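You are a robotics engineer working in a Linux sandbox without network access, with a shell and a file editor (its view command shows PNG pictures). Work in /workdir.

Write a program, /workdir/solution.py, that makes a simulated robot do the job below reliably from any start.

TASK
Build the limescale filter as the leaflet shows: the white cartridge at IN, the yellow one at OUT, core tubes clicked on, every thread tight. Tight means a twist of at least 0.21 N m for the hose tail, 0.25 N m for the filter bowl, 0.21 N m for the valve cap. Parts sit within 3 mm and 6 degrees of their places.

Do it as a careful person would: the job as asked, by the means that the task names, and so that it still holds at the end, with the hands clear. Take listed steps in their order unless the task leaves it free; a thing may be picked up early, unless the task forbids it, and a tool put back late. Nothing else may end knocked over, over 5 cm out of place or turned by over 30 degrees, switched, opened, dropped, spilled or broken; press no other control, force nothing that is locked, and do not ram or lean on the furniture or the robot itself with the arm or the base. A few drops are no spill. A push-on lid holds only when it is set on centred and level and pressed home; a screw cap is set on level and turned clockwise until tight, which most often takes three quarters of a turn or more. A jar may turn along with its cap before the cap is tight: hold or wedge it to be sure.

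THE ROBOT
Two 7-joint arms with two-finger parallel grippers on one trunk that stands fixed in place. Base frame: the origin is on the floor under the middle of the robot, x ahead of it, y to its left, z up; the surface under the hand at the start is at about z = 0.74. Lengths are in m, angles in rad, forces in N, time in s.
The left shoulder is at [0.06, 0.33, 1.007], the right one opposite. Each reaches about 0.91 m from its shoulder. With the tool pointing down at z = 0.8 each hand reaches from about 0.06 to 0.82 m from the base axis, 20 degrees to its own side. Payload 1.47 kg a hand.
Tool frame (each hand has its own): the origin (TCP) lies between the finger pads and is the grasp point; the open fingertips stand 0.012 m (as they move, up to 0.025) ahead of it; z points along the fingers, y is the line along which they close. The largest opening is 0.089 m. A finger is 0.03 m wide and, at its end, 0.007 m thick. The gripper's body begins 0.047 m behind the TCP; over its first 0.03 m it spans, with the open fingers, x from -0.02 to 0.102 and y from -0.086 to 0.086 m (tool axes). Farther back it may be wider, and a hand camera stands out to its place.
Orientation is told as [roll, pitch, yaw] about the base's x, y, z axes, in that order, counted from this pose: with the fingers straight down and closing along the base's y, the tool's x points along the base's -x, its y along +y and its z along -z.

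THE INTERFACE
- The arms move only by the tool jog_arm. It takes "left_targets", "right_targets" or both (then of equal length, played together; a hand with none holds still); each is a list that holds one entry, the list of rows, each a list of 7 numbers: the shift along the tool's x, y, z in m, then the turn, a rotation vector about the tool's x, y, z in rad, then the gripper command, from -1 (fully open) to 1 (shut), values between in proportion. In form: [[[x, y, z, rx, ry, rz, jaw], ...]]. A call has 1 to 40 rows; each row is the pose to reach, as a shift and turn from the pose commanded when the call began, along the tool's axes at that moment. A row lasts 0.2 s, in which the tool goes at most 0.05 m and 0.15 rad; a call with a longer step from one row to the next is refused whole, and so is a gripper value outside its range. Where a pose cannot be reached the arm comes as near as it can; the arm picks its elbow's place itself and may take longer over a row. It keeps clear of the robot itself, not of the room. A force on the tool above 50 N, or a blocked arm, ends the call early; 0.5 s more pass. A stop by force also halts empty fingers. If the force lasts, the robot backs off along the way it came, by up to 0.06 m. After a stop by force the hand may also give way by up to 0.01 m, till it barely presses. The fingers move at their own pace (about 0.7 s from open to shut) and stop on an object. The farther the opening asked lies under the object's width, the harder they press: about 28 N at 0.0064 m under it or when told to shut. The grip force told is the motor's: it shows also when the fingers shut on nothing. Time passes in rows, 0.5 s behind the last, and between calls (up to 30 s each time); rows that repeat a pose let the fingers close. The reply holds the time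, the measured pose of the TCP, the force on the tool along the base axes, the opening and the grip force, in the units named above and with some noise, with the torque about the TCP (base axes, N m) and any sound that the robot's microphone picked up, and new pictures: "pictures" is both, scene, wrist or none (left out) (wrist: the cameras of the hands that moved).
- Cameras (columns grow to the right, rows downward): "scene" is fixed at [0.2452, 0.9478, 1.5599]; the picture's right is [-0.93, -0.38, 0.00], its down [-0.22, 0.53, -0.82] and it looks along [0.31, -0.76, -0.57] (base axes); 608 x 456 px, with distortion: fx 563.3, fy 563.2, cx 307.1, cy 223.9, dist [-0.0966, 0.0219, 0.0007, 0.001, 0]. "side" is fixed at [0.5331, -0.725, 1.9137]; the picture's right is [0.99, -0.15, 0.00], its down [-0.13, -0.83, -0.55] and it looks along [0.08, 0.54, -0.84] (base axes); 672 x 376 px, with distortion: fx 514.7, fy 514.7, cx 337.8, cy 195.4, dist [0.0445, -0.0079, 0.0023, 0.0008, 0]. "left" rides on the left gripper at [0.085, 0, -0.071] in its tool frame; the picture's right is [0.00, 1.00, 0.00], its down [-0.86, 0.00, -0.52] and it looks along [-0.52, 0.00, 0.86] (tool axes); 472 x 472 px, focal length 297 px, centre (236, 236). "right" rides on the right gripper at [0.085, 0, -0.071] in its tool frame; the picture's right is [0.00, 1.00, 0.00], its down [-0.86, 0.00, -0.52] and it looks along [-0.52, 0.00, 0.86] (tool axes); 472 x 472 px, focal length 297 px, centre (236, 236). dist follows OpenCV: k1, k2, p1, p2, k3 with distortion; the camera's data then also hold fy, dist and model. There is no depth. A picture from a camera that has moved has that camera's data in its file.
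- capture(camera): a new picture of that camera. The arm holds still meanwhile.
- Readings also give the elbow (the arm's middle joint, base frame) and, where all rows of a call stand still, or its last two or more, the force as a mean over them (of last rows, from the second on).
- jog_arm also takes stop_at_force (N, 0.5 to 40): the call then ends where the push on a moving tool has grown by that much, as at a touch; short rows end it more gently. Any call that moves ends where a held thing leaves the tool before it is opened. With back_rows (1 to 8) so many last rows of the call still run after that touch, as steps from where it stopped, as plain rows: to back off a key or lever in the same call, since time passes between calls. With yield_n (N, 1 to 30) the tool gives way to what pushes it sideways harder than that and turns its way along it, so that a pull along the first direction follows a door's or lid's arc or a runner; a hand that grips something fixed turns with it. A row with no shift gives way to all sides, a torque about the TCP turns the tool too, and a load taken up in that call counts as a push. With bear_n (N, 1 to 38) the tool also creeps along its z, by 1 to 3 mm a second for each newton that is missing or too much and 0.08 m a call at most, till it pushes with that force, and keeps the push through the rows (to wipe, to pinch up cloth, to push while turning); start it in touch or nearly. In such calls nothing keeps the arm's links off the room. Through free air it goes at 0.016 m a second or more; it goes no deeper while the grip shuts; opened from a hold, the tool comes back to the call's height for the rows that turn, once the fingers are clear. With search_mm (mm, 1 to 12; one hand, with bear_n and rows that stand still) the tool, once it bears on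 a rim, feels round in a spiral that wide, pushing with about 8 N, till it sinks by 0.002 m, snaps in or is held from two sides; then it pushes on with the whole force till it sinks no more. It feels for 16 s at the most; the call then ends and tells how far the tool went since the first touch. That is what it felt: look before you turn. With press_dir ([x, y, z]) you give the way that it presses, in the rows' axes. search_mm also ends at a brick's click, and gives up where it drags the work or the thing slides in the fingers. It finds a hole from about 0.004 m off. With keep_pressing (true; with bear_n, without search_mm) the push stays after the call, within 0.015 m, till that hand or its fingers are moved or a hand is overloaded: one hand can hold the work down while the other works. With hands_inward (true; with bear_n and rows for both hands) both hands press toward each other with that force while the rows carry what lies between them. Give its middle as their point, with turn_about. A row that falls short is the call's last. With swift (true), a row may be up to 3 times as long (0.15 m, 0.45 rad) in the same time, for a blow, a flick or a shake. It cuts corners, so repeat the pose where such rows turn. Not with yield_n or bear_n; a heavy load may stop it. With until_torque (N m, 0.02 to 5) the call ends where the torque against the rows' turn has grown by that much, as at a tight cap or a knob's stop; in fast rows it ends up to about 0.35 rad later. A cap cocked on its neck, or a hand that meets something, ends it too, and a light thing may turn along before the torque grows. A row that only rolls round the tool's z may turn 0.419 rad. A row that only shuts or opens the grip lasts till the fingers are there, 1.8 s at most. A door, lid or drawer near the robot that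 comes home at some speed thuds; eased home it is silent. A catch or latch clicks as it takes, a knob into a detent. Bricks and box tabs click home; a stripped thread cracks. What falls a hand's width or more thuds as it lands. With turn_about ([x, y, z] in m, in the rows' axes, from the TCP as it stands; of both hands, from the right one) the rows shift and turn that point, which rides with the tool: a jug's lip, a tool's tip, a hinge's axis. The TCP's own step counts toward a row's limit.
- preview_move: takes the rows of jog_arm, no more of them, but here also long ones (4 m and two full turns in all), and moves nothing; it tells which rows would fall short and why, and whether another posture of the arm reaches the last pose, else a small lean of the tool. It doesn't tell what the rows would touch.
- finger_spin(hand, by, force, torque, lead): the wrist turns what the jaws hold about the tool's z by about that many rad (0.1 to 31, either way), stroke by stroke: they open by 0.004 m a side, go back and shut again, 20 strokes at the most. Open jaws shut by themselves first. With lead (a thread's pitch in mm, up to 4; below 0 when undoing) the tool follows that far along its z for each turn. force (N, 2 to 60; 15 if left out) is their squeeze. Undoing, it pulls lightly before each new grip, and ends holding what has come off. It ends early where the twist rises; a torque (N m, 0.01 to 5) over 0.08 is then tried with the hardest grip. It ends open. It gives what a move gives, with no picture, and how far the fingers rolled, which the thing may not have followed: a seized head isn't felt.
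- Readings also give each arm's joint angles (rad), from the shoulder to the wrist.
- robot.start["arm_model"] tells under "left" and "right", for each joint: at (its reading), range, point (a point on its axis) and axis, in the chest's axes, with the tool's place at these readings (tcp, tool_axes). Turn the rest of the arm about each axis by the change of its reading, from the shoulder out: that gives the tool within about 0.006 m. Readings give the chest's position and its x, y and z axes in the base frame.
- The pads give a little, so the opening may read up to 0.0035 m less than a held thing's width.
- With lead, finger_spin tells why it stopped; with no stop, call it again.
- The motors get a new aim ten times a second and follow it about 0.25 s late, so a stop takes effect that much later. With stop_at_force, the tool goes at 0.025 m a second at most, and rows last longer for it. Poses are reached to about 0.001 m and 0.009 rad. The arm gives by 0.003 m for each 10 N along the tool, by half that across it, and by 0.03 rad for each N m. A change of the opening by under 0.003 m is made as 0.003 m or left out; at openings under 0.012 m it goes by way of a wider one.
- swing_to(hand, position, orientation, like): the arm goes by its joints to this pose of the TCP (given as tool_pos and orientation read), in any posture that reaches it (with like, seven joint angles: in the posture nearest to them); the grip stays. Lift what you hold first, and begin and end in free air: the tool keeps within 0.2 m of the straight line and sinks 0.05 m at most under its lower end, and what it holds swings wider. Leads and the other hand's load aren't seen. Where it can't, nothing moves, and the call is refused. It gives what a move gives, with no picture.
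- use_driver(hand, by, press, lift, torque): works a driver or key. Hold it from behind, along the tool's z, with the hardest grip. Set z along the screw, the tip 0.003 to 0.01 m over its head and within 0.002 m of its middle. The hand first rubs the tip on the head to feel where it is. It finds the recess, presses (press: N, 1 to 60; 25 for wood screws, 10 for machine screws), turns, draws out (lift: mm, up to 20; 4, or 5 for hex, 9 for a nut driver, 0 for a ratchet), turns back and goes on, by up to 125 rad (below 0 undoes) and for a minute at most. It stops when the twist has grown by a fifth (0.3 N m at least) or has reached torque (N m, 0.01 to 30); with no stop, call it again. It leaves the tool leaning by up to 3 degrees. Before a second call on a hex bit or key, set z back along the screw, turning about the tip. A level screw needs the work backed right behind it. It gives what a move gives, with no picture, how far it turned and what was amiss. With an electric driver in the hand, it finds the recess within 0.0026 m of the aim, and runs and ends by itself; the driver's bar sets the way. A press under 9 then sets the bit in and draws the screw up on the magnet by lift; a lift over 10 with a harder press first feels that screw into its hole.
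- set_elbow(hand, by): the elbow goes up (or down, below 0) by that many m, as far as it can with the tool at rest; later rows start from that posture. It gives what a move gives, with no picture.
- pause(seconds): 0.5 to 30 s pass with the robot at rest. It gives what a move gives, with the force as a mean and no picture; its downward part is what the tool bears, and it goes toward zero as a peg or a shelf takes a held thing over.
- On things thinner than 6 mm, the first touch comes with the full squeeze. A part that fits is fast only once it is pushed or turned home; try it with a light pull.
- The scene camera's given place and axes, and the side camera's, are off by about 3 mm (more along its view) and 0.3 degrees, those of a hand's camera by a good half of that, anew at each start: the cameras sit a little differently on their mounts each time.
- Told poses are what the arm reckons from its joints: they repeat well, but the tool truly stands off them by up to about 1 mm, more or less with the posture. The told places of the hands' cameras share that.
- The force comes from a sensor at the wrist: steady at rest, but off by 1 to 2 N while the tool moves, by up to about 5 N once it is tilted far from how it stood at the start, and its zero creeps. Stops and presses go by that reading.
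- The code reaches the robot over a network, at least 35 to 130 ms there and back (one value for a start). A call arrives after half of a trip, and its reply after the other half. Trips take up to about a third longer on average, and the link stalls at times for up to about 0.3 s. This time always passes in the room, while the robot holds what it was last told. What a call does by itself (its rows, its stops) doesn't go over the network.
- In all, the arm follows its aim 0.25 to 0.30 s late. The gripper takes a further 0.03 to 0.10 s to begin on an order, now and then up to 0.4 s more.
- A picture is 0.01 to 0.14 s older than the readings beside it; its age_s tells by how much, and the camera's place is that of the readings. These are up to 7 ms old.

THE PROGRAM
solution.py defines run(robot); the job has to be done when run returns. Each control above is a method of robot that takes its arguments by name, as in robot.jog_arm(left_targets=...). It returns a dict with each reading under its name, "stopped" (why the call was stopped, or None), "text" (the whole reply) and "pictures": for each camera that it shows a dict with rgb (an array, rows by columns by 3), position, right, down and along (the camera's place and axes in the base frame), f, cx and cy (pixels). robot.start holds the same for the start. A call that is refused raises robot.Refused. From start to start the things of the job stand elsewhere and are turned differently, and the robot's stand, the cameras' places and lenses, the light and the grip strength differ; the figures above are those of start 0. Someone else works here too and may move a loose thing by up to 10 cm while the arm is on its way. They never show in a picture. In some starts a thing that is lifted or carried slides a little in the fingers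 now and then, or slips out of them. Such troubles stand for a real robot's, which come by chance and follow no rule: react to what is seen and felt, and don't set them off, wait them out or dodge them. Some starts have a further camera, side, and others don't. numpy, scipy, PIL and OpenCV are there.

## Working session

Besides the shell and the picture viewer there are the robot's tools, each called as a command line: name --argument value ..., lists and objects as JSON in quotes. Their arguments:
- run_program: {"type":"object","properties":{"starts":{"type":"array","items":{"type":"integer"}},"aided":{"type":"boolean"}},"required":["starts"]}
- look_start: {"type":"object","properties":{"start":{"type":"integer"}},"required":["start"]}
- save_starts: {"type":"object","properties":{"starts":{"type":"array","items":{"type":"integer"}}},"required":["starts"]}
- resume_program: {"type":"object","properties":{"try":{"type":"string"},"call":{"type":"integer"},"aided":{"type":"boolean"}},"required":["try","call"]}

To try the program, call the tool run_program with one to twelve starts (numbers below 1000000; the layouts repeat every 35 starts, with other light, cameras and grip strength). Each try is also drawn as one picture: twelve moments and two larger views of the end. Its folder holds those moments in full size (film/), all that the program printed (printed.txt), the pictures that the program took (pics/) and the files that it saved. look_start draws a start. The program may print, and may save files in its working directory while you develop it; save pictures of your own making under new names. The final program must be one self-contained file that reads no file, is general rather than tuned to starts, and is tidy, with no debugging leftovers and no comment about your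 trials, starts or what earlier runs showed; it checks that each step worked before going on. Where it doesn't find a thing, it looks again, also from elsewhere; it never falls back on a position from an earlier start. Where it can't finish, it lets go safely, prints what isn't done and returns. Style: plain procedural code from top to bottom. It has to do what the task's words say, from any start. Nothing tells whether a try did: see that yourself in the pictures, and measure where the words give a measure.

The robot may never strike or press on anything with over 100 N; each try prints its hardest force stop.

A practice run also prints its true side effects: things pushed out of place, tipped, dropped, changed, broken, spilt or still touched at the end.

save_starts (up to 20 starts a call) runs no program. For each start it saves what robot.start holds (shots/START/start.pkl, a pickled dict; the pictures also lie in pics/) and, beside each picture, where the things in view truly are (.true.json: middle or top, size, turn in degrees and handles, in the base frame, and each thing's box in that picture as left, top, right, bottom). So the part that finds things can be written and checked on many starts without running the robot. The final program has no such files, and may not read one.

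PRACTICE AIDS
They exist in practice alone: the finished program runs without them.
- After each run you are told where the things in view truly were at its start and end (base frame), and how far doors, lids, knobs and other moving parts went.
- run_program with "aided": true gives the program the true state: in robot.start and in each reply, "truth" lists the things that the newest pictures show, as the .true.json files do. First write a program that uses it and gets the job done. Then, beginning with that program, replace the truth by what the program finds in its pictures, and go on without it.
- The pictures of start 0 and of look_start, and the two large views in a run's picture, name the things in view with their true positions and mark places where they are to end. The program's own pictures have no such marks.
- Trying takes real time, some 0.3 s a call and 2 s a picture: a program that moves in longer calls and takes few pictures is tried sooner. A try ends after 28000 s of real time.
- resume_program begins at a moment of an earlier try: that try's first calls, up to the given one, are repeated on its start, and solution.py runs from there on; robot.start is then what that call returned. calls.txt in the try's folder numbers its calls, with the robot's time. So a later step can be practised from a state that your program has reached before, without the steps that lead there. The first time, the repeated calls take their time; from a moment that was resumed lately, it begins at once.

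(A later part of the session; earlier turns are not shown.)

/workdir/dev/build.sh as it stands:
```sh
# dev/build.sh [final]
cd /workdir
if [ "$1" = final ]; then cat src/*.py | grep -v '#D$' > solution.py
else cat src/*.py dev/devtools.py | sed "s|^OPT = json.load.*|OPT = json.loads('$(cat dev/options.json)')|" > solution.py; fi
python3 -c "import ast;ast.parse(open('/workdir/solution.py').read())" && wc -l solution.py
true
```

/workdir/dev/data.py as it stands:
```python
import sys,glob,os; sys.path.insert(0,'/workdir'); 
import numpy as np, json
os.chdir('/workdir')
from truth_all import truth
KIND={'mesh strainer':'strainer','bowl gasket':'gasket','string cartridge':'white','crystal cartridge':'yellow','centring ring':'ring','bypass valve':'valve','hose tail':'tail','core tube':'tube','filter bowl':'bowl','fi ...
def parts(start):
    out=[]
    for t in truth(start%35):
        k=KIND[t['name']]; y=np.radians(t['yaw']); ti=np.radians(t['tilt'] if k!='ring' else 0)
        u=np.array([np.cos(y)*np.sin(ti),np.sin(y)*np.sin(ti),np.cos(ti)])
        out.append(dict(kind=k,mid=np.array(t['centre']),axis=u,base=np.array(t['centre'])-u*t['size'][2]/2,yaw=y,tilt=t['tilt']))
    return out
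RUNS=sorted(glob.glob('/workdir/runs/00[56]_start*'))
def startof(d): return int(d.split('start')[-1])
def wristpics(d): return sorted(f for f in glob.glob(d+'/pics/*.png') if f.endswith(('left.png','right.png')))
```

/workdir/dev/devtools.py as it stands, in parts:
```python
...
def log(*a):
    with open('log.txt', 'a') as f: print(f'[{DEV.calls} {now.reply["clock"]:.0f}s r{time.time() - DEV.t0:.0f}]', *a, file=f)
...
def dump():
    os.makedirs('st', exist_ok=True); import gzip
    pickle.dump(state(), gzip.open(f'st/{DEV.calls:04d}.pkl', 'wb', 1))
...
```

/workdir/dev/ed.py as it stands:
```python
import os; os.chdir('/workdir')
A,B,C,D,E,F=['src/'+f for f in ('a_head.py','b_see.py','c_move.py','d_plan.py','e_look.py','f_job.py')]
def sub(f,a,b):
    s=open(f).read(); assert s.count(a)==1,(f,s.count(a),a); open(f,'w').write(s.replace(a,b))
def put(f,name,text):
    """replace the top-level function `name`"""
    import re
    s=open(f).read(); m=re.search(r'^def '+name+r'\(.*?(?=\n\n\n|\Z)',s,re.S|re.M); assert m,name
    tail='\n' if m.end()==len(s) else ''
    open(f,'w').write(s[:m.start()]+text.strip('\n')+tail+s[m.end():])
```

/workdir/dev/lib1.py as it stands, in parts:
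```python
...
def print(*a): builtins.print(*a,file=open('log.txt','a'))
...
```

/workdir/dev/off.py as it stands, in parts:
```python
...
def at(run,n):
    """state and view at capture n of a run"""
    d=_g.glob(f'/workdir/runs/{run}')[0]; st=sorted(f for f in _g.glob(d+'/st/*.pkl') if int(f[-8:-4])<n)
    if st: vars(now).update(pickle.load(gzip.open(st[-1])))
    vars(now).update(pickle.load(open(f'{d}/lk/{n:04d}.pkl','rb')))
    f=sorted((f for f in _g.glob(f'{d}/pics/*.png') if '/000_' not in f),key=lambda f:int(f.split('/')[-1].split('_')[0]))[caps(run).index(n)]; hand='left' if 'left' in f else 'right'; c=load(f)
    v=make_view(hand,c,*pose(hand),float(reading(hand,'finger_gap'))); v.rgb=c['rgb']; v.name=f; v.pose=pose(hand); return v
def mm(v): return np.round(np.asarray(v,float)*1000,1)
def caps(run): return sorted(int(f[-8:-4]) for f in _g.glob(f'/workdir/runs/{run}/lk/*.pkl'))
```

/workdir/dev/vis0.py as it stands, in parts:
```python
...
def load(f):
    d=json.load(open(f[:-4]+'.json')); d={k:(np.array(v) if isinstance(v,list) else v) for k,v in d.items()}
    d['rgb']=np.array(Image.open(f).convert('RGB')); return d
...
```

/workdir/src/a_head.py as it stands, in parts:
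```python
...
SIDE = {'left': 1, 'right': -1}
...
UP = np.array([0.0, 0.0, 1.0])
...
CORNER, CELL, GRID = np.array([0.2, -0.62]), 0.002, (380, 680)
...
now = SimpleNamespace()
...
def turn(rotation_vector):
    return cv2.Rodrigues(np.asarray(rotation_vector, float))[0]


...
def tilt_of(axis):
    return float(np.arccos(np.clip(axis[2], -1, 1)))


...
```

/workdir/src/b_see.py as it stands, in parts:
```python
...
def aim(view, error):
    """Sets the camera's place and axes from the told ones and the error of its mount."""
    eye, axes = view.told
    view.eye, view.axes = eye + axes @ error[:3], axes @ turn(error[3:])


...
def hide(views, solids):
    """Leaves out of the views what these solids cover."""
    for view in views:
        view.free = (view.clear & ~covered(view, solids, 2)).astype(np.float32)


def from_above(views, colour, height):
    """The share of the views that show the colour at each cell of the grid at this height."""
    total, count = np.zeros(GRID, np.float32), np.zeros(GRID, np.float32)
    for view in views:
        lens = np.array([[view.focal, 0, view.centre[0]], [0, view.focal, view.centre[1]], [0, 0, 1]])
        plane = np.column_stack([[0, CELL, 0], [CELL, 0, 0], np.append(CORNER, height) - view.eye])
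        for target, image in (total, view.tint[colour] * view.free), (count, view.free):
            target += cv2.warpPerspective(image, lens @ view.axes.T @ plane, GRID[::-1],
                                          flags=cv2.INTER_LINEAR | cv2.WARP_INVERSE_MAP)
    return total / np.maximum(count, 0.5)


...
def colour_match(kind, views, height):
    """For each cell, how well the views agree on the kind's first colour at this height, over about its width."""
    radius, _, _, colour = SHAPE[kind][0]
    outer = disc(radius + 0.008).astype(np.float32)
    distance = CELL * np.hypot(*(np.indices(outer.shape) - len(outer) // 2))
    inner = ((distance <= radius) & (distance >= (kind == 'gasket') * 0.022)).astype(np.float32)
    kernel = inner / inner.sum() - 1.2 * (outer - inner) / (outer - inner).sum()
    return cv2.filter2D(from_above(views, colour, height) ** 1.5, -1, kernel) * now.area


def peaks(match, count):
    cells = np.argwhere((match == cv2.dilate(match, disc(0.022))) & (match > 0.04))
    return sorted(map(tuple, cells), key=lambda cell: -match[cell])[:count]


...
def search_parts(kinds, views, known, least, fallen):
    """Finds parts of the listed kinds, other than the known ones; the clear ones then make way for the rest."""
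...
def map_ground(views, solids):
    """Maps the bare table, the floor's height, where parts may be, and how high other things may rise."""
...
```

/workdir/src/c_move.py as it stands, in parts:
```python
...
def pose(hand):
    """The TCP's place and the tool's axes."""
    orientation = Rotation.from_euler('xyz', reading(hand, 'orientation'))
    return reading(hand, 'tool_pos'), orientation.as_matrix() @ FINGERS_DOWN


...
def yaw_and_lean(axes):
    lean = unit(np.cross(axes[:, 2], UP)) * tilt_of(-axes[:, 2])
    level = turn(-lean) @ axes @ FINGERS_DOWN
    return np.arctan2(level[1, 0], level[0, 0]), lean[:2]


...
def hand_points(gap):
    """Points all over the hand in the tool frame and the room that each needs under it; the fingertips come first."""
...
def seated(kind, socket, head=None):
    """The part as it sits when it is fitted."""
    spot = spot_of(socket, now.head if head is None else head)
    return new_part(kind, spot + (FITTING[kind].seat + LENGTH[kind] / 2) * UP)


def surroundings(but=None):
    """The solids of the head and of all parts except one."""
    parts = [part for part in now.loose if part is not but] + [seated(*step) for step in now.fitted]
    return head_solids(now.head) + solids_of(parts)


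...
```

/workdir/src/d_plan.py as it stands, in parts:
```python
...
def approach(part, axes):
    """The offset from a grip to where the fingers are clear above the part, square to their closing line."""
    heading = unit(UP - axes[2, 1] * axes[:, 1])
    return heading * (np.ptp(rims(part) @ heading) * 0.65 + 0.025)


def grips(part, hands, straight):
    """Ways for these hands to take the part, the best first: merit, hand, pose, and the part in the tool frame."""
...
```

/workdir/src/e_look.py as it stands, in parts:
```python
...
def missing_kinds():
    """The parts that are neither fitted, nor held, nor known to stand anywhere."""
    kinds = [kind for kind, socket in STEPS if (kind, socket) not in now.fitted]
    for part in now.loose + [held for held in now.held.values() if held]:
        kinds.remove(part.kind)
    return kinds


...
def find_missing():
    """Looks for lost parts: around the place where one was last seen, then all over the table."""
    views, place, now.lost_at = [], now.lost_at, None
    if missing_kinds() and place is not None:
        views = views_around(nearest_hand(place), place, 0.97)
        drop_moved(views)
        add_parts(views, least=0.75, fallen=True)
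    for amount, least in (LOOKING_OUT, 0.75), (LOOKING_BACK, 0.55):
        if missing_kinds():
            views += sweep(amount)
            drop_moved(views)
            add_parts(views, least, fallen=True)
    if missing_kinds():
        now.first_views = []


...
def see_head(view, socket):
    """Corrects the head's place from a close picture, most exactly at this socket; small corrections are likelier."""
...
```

```bash
cd /workdir/dev; cp -r ../src /tmp/src_e62; cat > e63.py <<'EOF'
from ed import *
sub(B,'''def from_above(views, colour, height):
    """The share of the views that show the colour at each cell of the grid at this height."""
    total, count = np.zeros(GRID, np.float32), np.zeros(GRID, np.float32)
''','''def from_above(views, colour, height, votes_against=0):
    """The share of the views that show the colour at each cell of the grid at this height."""
    total, count = np.zeros(GRID, np.float32), np.full(GRID, votes_against, np.float32)
''')
sub(B,'''    return cv2.filter2D(from_above(views, colour, height) ** 1.5, -1, kernel) * now.area
''','''    share = from_above(views, colour, height, votes_against=colour == 'warm')  # wood and print have that colour, too
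    return cv2.filter2D(share ** 1.5, -1, kernel) * now.area
''')
sub(B,"(match > 0.04))","(match > 0.03))")
sub(E,'''    if missing_kinds():
        now.first_views = []
''','''    if missing_kinds():  # the next search rules no place out
        now.first_views, now.phantoms = [], []
''')
EOF
python3 e63.py; cat > t81.py <<'EOF'
# whole search for lost parts, with the first views
from off import *
import sys, time, glob as _g
CASES=pickle.load(open('/tmp/t78.pkl','rb'))
def d(p): return f"{p.kind[:3]} {mm(p.middle)} t{np.degrees(tilt_of(p.axis)):.0f} m{p.merit:.2f}{'' if p.sure else '?'}"
C=[c for c in CASES if any(k in sys.argv[1].split(',') for k,_ in c[4])]
for run,n0,first,ns,truth in C[int(sys.argv[2])::2]:
    F=[at(run,n) for n in caps(run)[:14]]
    vars(now).update(pickle.load(gzip.open(sorted(_g.glob(f'/workdir/runs/{run}/st/*.pkl'))[1]))); hide(F,surroundings())
    V=[at(run,n) for n in first]; now.first_views=F
    now.loose=[p for p in now.loose if not any(k==p.kind and np.linalg.norm(p.middle-np.array(t)/1000)<0.1 and k not in missing_kinds() for k,t in truth)]
    known=now.loose+[seated(*s) for s in now.fitted]; t0=time.time(); M=missing_kinds()
    R=search_parts(M,V,known,0.75,True)
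    print(run[:3],run[-3:],n0,len(V),M,[(k[:3],t) for k,t in truth],'->',[d(p) for p in R],'%.0fs'%(time.time()-t0),flush=True)
EOF
(python3 t81.py strainer,tail,"yellow cartridge" 0 > /tmp/a.txt 2>&1 &) ; python3 t81.py strainer,tail,"yellow cartridge" 1 > /tmp/b.txt 2>&1; sleep 20; cat /tmp/a.txt /tmp/b.txt | sort | cut -c1-260
```

```text
031 246 181 3 ['tail'] [('tai', (443.2, 109.9, 764.6))] -> ['tai [443.2 109.9 764.6] t0 m1.20'] 0s
031 267 108 3 ['strainer', 'tail'] [('tai', (569.9, 259.9, 762.6)), ('str', (485.3, 116.7, 748.1))] -> ['str [485.3 116.7 748.1] t96 m1.13', 'tai [569.9 259.9 762.6] t91 m1.03'] 2s
031 279 73 3 ['strainer', 'tail'] [('str', (538.7, 76.3, 758.6)), ('tai', (559.4, 124.6, 765.4))] -> ['str [538.7  76.3 758.6] t0 m0.91', 'tai [559.3 129.  761.6] t106 m0.89'] 8s
032 280 229 3 ['tail'] [('tai', (583.5, -56.7, 761.6))] -> ['tai [583.5 -56.7 761.6] t110 m0.98'] 1s
032 280 438 3 ['yellow cartridge'] [('yel', (665.4, 193.1, 779.3))] -> ['yel [665.4 193.1 779.3] t0 m1.17'] 0s
032 286 256 3 ['tail'] [('tai', (494.3, 460.0, 763.2))] -> ['tai [494.3 460.  763.2] t111 m1.16'] 0s
032 286 494 3 ['yellow cartridge'] [('yel', (635.1, 331.1, 779.3))] -> ['yel [635.1 331.1 779.3] t0 m1.21'] 0s
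032 299 227 3 ['tail'] [('tai', (506.3, -107.5, 761.7))] -> ['tai [ 506.3 -107.5  761.7] t111 m1.19'] 1s
032 299 269 3 ['tail'] [('tai', (388.6, 15.2, 754.7))] -> ['tai [388.6  15.2 754.7] t111 m1.28'] 0s
032 309 264 3 ['tail'] [('tai', (354.5, -127.1, 764.5)), ('tai', (369.1, -99.3, 764.5))] -> ['tai [ 354.5 -127.1  764.5] t0 m0.98'] 1s
033 317 76 3 ['cap', 'tail'] [('cap', (568.3, -174.2, 759.6)), ('tai', (494.3, -245.3, 763.3))] -> ['cap [ 568.3 -174.2  759.6] t0 m1.20', 'tai [ 494.3 -245.3  763.3] t90 m1.08'] 1s
033 320 125 3 ['tube'] [('tub', (649.8, 52.3, 818.7)), ('yel', (409.4, -250.9, 772.1)), ('val', (425.4, -154.4, 752.1))] -> ['tub [649.8  52.3 818.7] t0 m1.07'] 2s
033 320 265 3 ['strainer'] [('str', (648.5, 175.7, 794.6))] -> ['str [648.5 175.7 794.6] t35 m0.90'] 2s
033 320 285 3 ['strainer'] [('str', (543.9, 324.7, 755.0))] -> ['str [543.9 324.7 755. ] t87 m0.98'] 0s
033 320 83 3 ['strainer', 'bowl'] [('bow', (714.2, 293.5, 774.5)), ('str', (745.3, 141.6, 755.1))] -> ['str [745.1 141.7 755. ] t88 m0.96', 'bow [714.2 293.5 774.5] t91 m0.96'] 2s
033 322 150 3 ['strainer'] [('str', (535.6, 84.1, 755.0))] -> ['str [535.6  84.1 755. ] t91 m1.04'] 0s
033 322 186 3 ['strainer'] [('str', (495.8, -9.0, 758.6))] -> ['str [495.8  -9.  758.6] t0 m0.89'] 2s
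033 322 206 3 ['strainer'] [('str', (571.1, -60.3, 755.1))] -> ['str [571.1 -60.3 755.1] t91 m1.10'] 0s
033 325 61 3 ['cap', 'tail', 'ring'] [('cap', (582.3, 87.9, 761.0)), ('tai', (539.5, 88.6, 762.6)), ('rin', (476.9, 379.8, 748.5))] -> ['cap [582.3  87.9 761. ] t90 m1.20?', 'tai [539.5  88.6 762.6] t91 m0.97'] 4s
033 326 77 3 ['tail', 'white cartridge'] [('whi', (750.3, -47.2, 764.3)), ('tai', (545.2, 52.3, 762.4))] -> ['whi [750.3 -47.2 764.3] t90 m1.11', 'tai [545.2  52.3 762.4] t92 m1.07'] 1s
034 352 103 3 ['tail', 'tube'] [('tub', (594.8, -178.2, 784.4)), ('tai', (496.8, -244.5, 762.9))] -> ['tub [ 594.8 -178.2  784.4] t0 m1.34', 'tai [ 496.8 -244.5  762.9] t91 m1.07'] 1s
034 352 122 3 ['strainer'] [('str', (620, 107, 789))] -> ['str [618.3 108.3 786.8] t90 m0.87'] 2s
034 352 245 3 ['strainer'] [('str', (578.4, 77.2, 754.7))] -> ['str [578.5  76.9 754.8] t91 m1.03'] 1s
034 353 102 3 ['strainer'] [('str', (587.1, 42.6, 758.5))] -> ['str [587.1  42.6 758.5] t0 m1.02'] 1s
034 355 158 3 ['strainer'] [('str', (589.5, 194.9, 755.0))] -> ['str [589.6 195.  755. ] t91 m1.11'] 1s
034 355 330 3 ['strainer', 'strainer'] [('str', (736.4, -106.2, 755.0))] -> ['str [562.2 102.1 755. ] t90 m1.06', 'str [ 736.4 -106.2  755. ] t90 m1.06'] 0s
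034 355 506 3 ['strainer', 'strainer'] [('str', (562.4, 102.7, 755.0))] -> ['str [562.4 102.7 755. ] t94 m1.03'] 3s
034 355 92 3 ['strainer'] [('str', (564, 103, 755))] -> ['str [565.1 103.3 755. ] t94 m1.08'] 0s
034 356 79 3 ['strainer'] [('str', (587.9, 146.8, 758.5))] -> ['str [587.9 146.8 758.5] t0 m1.07'] 0s
034 357 339 3 ['tail', 'gasket'] [('tai', (520.9, -1.4, 762.9)), ('str', (337.3, 18.3, 747.9))] -> ['gas [641.7 -82.6 790.9] t14 m1.12'] 8s
034 371 185 3 ['tail'] [('tai', (424.8, -289.6, 755.7))] -> ['tai [ 424.8 -289.6  755.7] t90 m1.26'] 1s
034 374 267 3 ['tail'] [('tai', (539.7, 199.9, 759.9))] -> ['tai [539.7 199.9 759.9] t123 m0.93'] 3s
034 374 317 3 ['tail'] [('tai', (611.5, 140.8, 771.4))] -> ['tai [611.5 140.8 771.4] t0 m1.11'] 1s
035 385 203 3 ['tail'] [('tai', (453.2, -16.3, 755.6))] -> ['tai [453.2 -16.3 755.6] t104 m1.13'] 1s
035 399 183 3 ['tail'] [('tai', (387.8, 288.4, 754.7))] -> ['tai [387.8 288.4 754.7] t110 m1.22'] 1s
035 399 204 3 ['tail'] [('tai', (376.6, 253.4, 764.6))] -> ['tai [376.6 253.4 764.6] t0 m1.17'] 1s
035 409 212 3 ['tail'] [('tai', (598.3, -59.3, 771.3))] -> ['tai [598.3 -59.3 771.3] t0 m0.96'] 0s
035 410 149 3 ['cap', 'tail'] [('cap', (582.6, 254.4, 759.6)), ('tai', (595.6, 155.0, 762.7))] -> ['cap [582.6 254.4 759.6] t0 m1.23', 'tai [595.6 155.  762.7] t91 m1.08'] 1s
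```

```bash
cd /workdir/dev; cat > t82.py <<'EOF'
from off import *
import sys, time, glob as _g
def d(p): return f"{p.kind[:3]} {mm(p.middle)} t{np.degrees(tilt_of(p.axis)):.0f} m{getattr(p,'merit',0):.2f}"
runs=[r.split('/')[-1] for r in sorted(_g.glob('/workdir/runs/03[1-5]_*')) if len(_g.glob(r+'/st/*.pkl'))>1]
for run in runs[int(sys.argv[1])::2]:
    S=pickle.load(gzip.open(sorted(_g.glob(f'/workdir/runs/{run}/st/*.pkl'))[1]))
    L=open(f'/workdir/runs/{run}/log.txt').read().split('\n'); n1=int([l for l in L if '] found' in l][0].split()[0][1:])
    V=[at(run,n) for n in caps(run) if n<=n1]; vars(now).update(S); old=now.loose
    for v in V: aim(v,now.mount_error[v.hand])
    now.loose=[]; now.first_views=[]; map_ground(V[:8],[]); t0=time.time()
    R=search_parts(missing_kinds(),V,[],0.55,False)
    same=lambda p,q: p.kind==q.kind and np.linalg.norm(p.middle-q.middle)<0.006
    print(run,len(V),len(old),len(R),'unsure',sum(not p.sure for p in R),'old',sum(not p.sure for p in old),'lost',[d(p) for p in old if not any(same(p,q) for q in R)],'new',[d(p) for p in R if not any(same(p,q) for q in old)],'%.0fs'%(time.time()-t0),flush=True)
EOF
(python3 t82.py 0 > /tmp/a.txt 2>&1 &) ; timeout 560 python3 t82.py 1 > /tmp/b.txt 2>&1; sleep 10; cat /tmp/a.txt /tmp/b.txt | sort | cut -c1-260
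```

```text
031_start246 14 16 16 unsure 2 old 2 lost [] new [] 17s
031_start250 14 16 16 unsure 2 old 2 lost [] new [] 18s
031_start253 14 16 16 unsure 0 old 0 lost [] new [] 17s
031_start258 14 16 16 unsure 1 old 1 lost [] new [] 21s
031_start267 14 15 16 unsure 0 old 0 lost [] new ['str [518.1 149.9 747.4] t91 m0.89'] 14s
031_start272 14 16 16 unsure 0 old 0 lost [] new [] 20s
031_start276 14 16 16 unsure 0 old 0 lost [] new [] 15s
031_start279 14 16 16 unsure 0 old 0 lost [] new [] 15s
032_start280 14 16 16 unsure 1 old 1 lost [] new [] 15s
032_start286 14 15 16 unsure 1 old 0 lost [] new ['cap [577.3 657.8 754. ] t90 m0.78'] 15s
032_start289 14 16 16 unsure 0 old 0 lost [] new [] 24s
032_start294 14 16 16 unsure 1 old 1 lost [] new [] 22s
032_start295 14 16 16 unsure 0 old 0 lost [] new [] 21s
032_start296 14 16 16 unsure 1 old 1 lost [] new [] 18s
032_start298 14 16 16 unsure 1 old 1 lost [] new [] 19s
032_start299 14 16 16 unsure 2 old 2 lost [] new [] 20s
032_start300 14 16 16 unsure 0 old 0 lost [] new [] 15s
032_start305 14 16 16 unsure 1 old 1 lost [] new [] 21s
032_start306 14 16 16 unsure 0 old 0 lost [] new [] 22s
032_start309 14 16 16 unsure 1 old 1 lost [] new [] 22s
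033_start289 14 16 16 unsure 0 old 0 lost [] new [] 16s
033_start299 14 16 16 unsure 2 old 2 lost [] new [] 22s
033_start317 14 16 16 unsure 1 old 1 lost [] new [] 24s
033_start318 14 16 16 unsure 1 old 1 lost [] new [] 19s
033_start320 14 16 16 unsure 1 old 1 lost [] new [] 19s
033_start322 14 16 16 unsure 1 old 1 lost [] new [] 19s
033_start325 14 16 16 unsure 2 old 2 lost [] new [] 29s
033_start326 14 16 16 unsure 1 old 1 lost [] new [] 24s
033_start336 14 16 16 unsure 0 old 0 lost [] new [] 17s
033_start338 14 16 16 unsure 0 old 0 lost [] new [] 18s
033_start339 14 16 16 unsure 0 old 0 lost [] new [] 17s
033_start347 14 16 16 unsure 3 old 3 lost [] new [] 15s
034_start352 14 16 16 unsure 0 old 0 lost [] new [] 21s
034_start353 14 16 16 unsure 1 old 1 lost [] new [] 14s
034_start355 14 16 16 unsure 1 old 1 lost [] new [] 22s
034_start356 14 16 16 unsure 0 old 0 lost [] new [] 20s
034_start357 14 16 16 unsure 1 old 1 lost [] new [] 20s
034_start364 14 16 16 unsure 3 old 3 lost ['str [522.1 188.4 758.2] t0 m0.61'] new ['str [509.7 195.1 755.1] t71 m0.61'] 18s
034_start371 14 16 16 unsure 0 old 0 lost [] new [] 19s
034_start373 14 16 16 unsure 1 old 1 lost [] new [] 18s
034_start374 14 16 16 unsure 1 old 1 lost [] new [] 18s
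034_start377 14 16 16 unsure 1 old 1 lost [] new [] 24s
034_start378 14 16 16 unsure 0 old 0 lost [] new [] 13s
034_start382 14 16 16 unsure 1 old 1 lost [] new [] 15s
035_start385 14 16 16 unsure 2 old 2 lost [] new [] 23s
035_start393 14 16 16 unsure 0 old 0 lost [] new [] 15s
035_start397 14 15 16 unsure 1 old 1 lost [] new ['str [520.1  74.4 748.3] t94 m0.82'] 22s
035_start399 14 16 16 unsure 2 old 2 lost [] new [] 18s
035_start400 14 16 16 unsure 0 old 0 lost [] new [] 19s
035_start406 14 16 16 unsure 0 old 0 lost [] new [] 20s
035_start408 14 16 16 unsure 1 old 1 lost [] new [] 14s
035_start409 14 16 16 unsure 4 old 4 lost [] new [] 23s
035_start410 14 16 16 unsure 1 old 1 lost [] new [] 20s
035_start412 14 16 16 unsure 1 old 1 lost [] new [] 25s
```

```bash
cd /workdir/dev; cat > t83.py <<'EOF'
from off import *
for run,n,seen in (('034_start352',202,(601.8,-13.8,762.6)),('034_start355',239,(612.8,61.4,763.0)),('034_start355',432,(613.1,61.1,763.1))):
    v=at(run,n); p=[p for p in now.loose if p.kind=='valve'][0]; h0=now.head.copy()
    point,axes=pose(v.hand); point=point-approach(p,axes)+np.array(seen)/1000-p.middle
    see_head(v,'valve port')
    loc=lambda q,h: (q-h*[1,1,0])@turn(h[2]*UP)
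    tips=point+hand_points(0.028)[0][:16]@axes.T
    print(run,'head change',mm(now.head-h0),'valve',mm(loc(np.array(seen)/1000,now.head)),'tips y max',mm(loc(tips,h0)[:,1].max()),mm(loc(tips,now.head)[:,1].max()),'z',mm(tips[:,2].min()),mm(tips[:,2].max()))
    G=grips(p,list(SIDE),False)
    for m,h,(pt,ax),held in G[:8]:
        tips=pt+hand_points(0.028)[0][:16]@ax.T
        print('   %.2f'%m,h,np.hstack(yaw_and_lean(ax)).round(2),mm(held.middle),held.axis.round(2),mm(loc(tips,now.head)[:,1].max()))
EOF
python3 t83.py
```

```text
034_start352 head change [-2.3  0.3 -5.1] valve [ -3.2 -52.5 762.6] tips y max -46.9 -44.5 z 749.7 763.8
   2.84 left [ 0.07  0.   -0.05] [-13.    0.   17.9] [ 0.  0. -1.] -49.2
   2.30 left [-3.07  0.01 -0.18] [12.   0.  28.9] [ 0.13  0.   -0.99] -49.3
   2.30 right [-3.07  0.01 -0.18] [12.   0.  28.9] [ 0.13  0.   -0.99] -49.3
   1.83 left [-3.07  0.   -0.05] [13.   0.  17.9] [ 0.  0. -1.] -49.2
   1.83 right [-3.07  0.   -0.05] [13.   0.  17.9] [ 0.  0. -1.] -49.2
   1.82 left [ 0.07  0.01 -0.18] [-12.    0.   28.9] [-0.13  0.   -0.99] -49.3
   1.75 left [ 0.07 -0.01  0.08] [-14.    0.   29.9] [ 0.13  0.   -0.99] -50.2
   0.74 left [-3.07 -0.01  0.08] [14.   0.  29.9] [-0.13  0.   -0.99] -50.2
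034_start355 head change [ 2.   0.8 -0.7] valve [ 14.5 -54.  763. ] tips y max -47.2 -49.2 z 752.4 767.0
   3.81 left [ 3.07  0.01 -0.16] [ 9.   0.  17.9] [ 0.13  0.   -0.99] -48.5
   3.81 right [ 3.07  0.01 -0.16] [ 9.   0.  17.9] [ 0.13  0.   -0.99] -48.5
   3.51 right [-0.07  0.02 -0.03] [-9.   0.  14.9] [ 0.  0. -1.] -49.2
   3.38 left [ 3.07 -0.   -0.29] [ 9.   0.  20.9] [ 0.26  0.   -0.97] -48.6
   3.38 right [ 3.07 -0.   -0.29] [ 9.   0.  20.9] [ 0.26  0.   -0.97] -48.6
   3.37 right [-0.07  0.01 -0.16] [-9.   0.  17.9] [-0.13  0.   -0.99] -48.5
   3.27 left [ 2.88 -0.02 -0.16] [12.   0.  18.9] [ 0.13  0.   -0.99] -48.5
   3.27 right [ 2.88 -0.02 -0.16] [12.   0.  18.9] [ 0.13  0.   -0.99] -48.5
034_start355 head change [ 2.2  0.7 -0.8] valve [ 14.7 -53.8 763.1] tips y max -46.6 -48.8 z 753.9 768.3
   3.70 left [ 3.04 -0.01 -0.17] [10.   0.  17.9] [ 0.13  0.   -0.99] -49.8
   3.70 right [ 3.04 -0.01 -0.17] [10.   0.  17.9] [ 0.13  0.   -0.99] -49.8
   3.56 right [-0.11  0.   -0.04] [-9.   0.  14.9] [ 0.  0. -1.] -49.6
   3.55 right [-0.1   0.02  0.09] [-10.    0.   15.9] [ 0.13  0.   -0.99] -51.8
   3.51 left [-3.05  0.   -0.04] [11.   0.  18.9] [ 0.  0. -1.] -48.3
   3.51 right [-3.05  0.   -0.04] [11.   0.  18.9] [ 0.  0. -1.] -48.3
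   3.31 left [-3.05  0.02 -0.17] [12.   0.  18.9] [ 0.13  0.   -0.99] -48.6
   3.31 right [-3.05  0.02 -0.17] [12.   0.  18.9] [ 0.13  0.   -0.99] -48.6
```

```bash
cd /workdir; python3 - <<'EOF'
import json
base={"drops":9,"regrip":2,"only":["bowl"]}
K={
 "420":dict(kinds=["strainer","gasket","valve"],near=0.6),
 "422":dict(kinds=["strainer","ring","cap"],near=0.6),
 "423":dict(kinds=["gasket","tail","strainer"],near=0.5),
 "424":dict(kinds=["bowl","tail","gasket","cap"],near=0.3),
 "425":dict(kinds=["valve","strainer"],near=0.3,beside=1),
 "426":dict(kinds=["tail","cap","strainer"],near=0.3,beside=1),
 "427":dict(kinds=["white cartridge","gasket","yellow cartridge","ring"],near=0.5),
 "429":dict(kinds=["tube","tail","ring","gasket"],near=0.5),
 "430":dict(kinds=["bowl","yellow cartridge","tube","tail"],near=0.5),
 "431":dict(kinds=["tail","gasket"],near=0.8),
 "436":dict(kinds=["cap","valve","ring"],near=0.8),
 "437":dict(kinds=["valve","strainer","cap"],near=0.3,beside=1,slide=1),
}
json.dump({"troubles":25,"real":4500,"by":{k:{**base,**v} for k,v in K.items()}},open('dev/options.json','w'))
EOF
sh dev/build.sh; awk 'length>120 && !/#D$/' src/*.py
```

```text
2331 solution.py
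```

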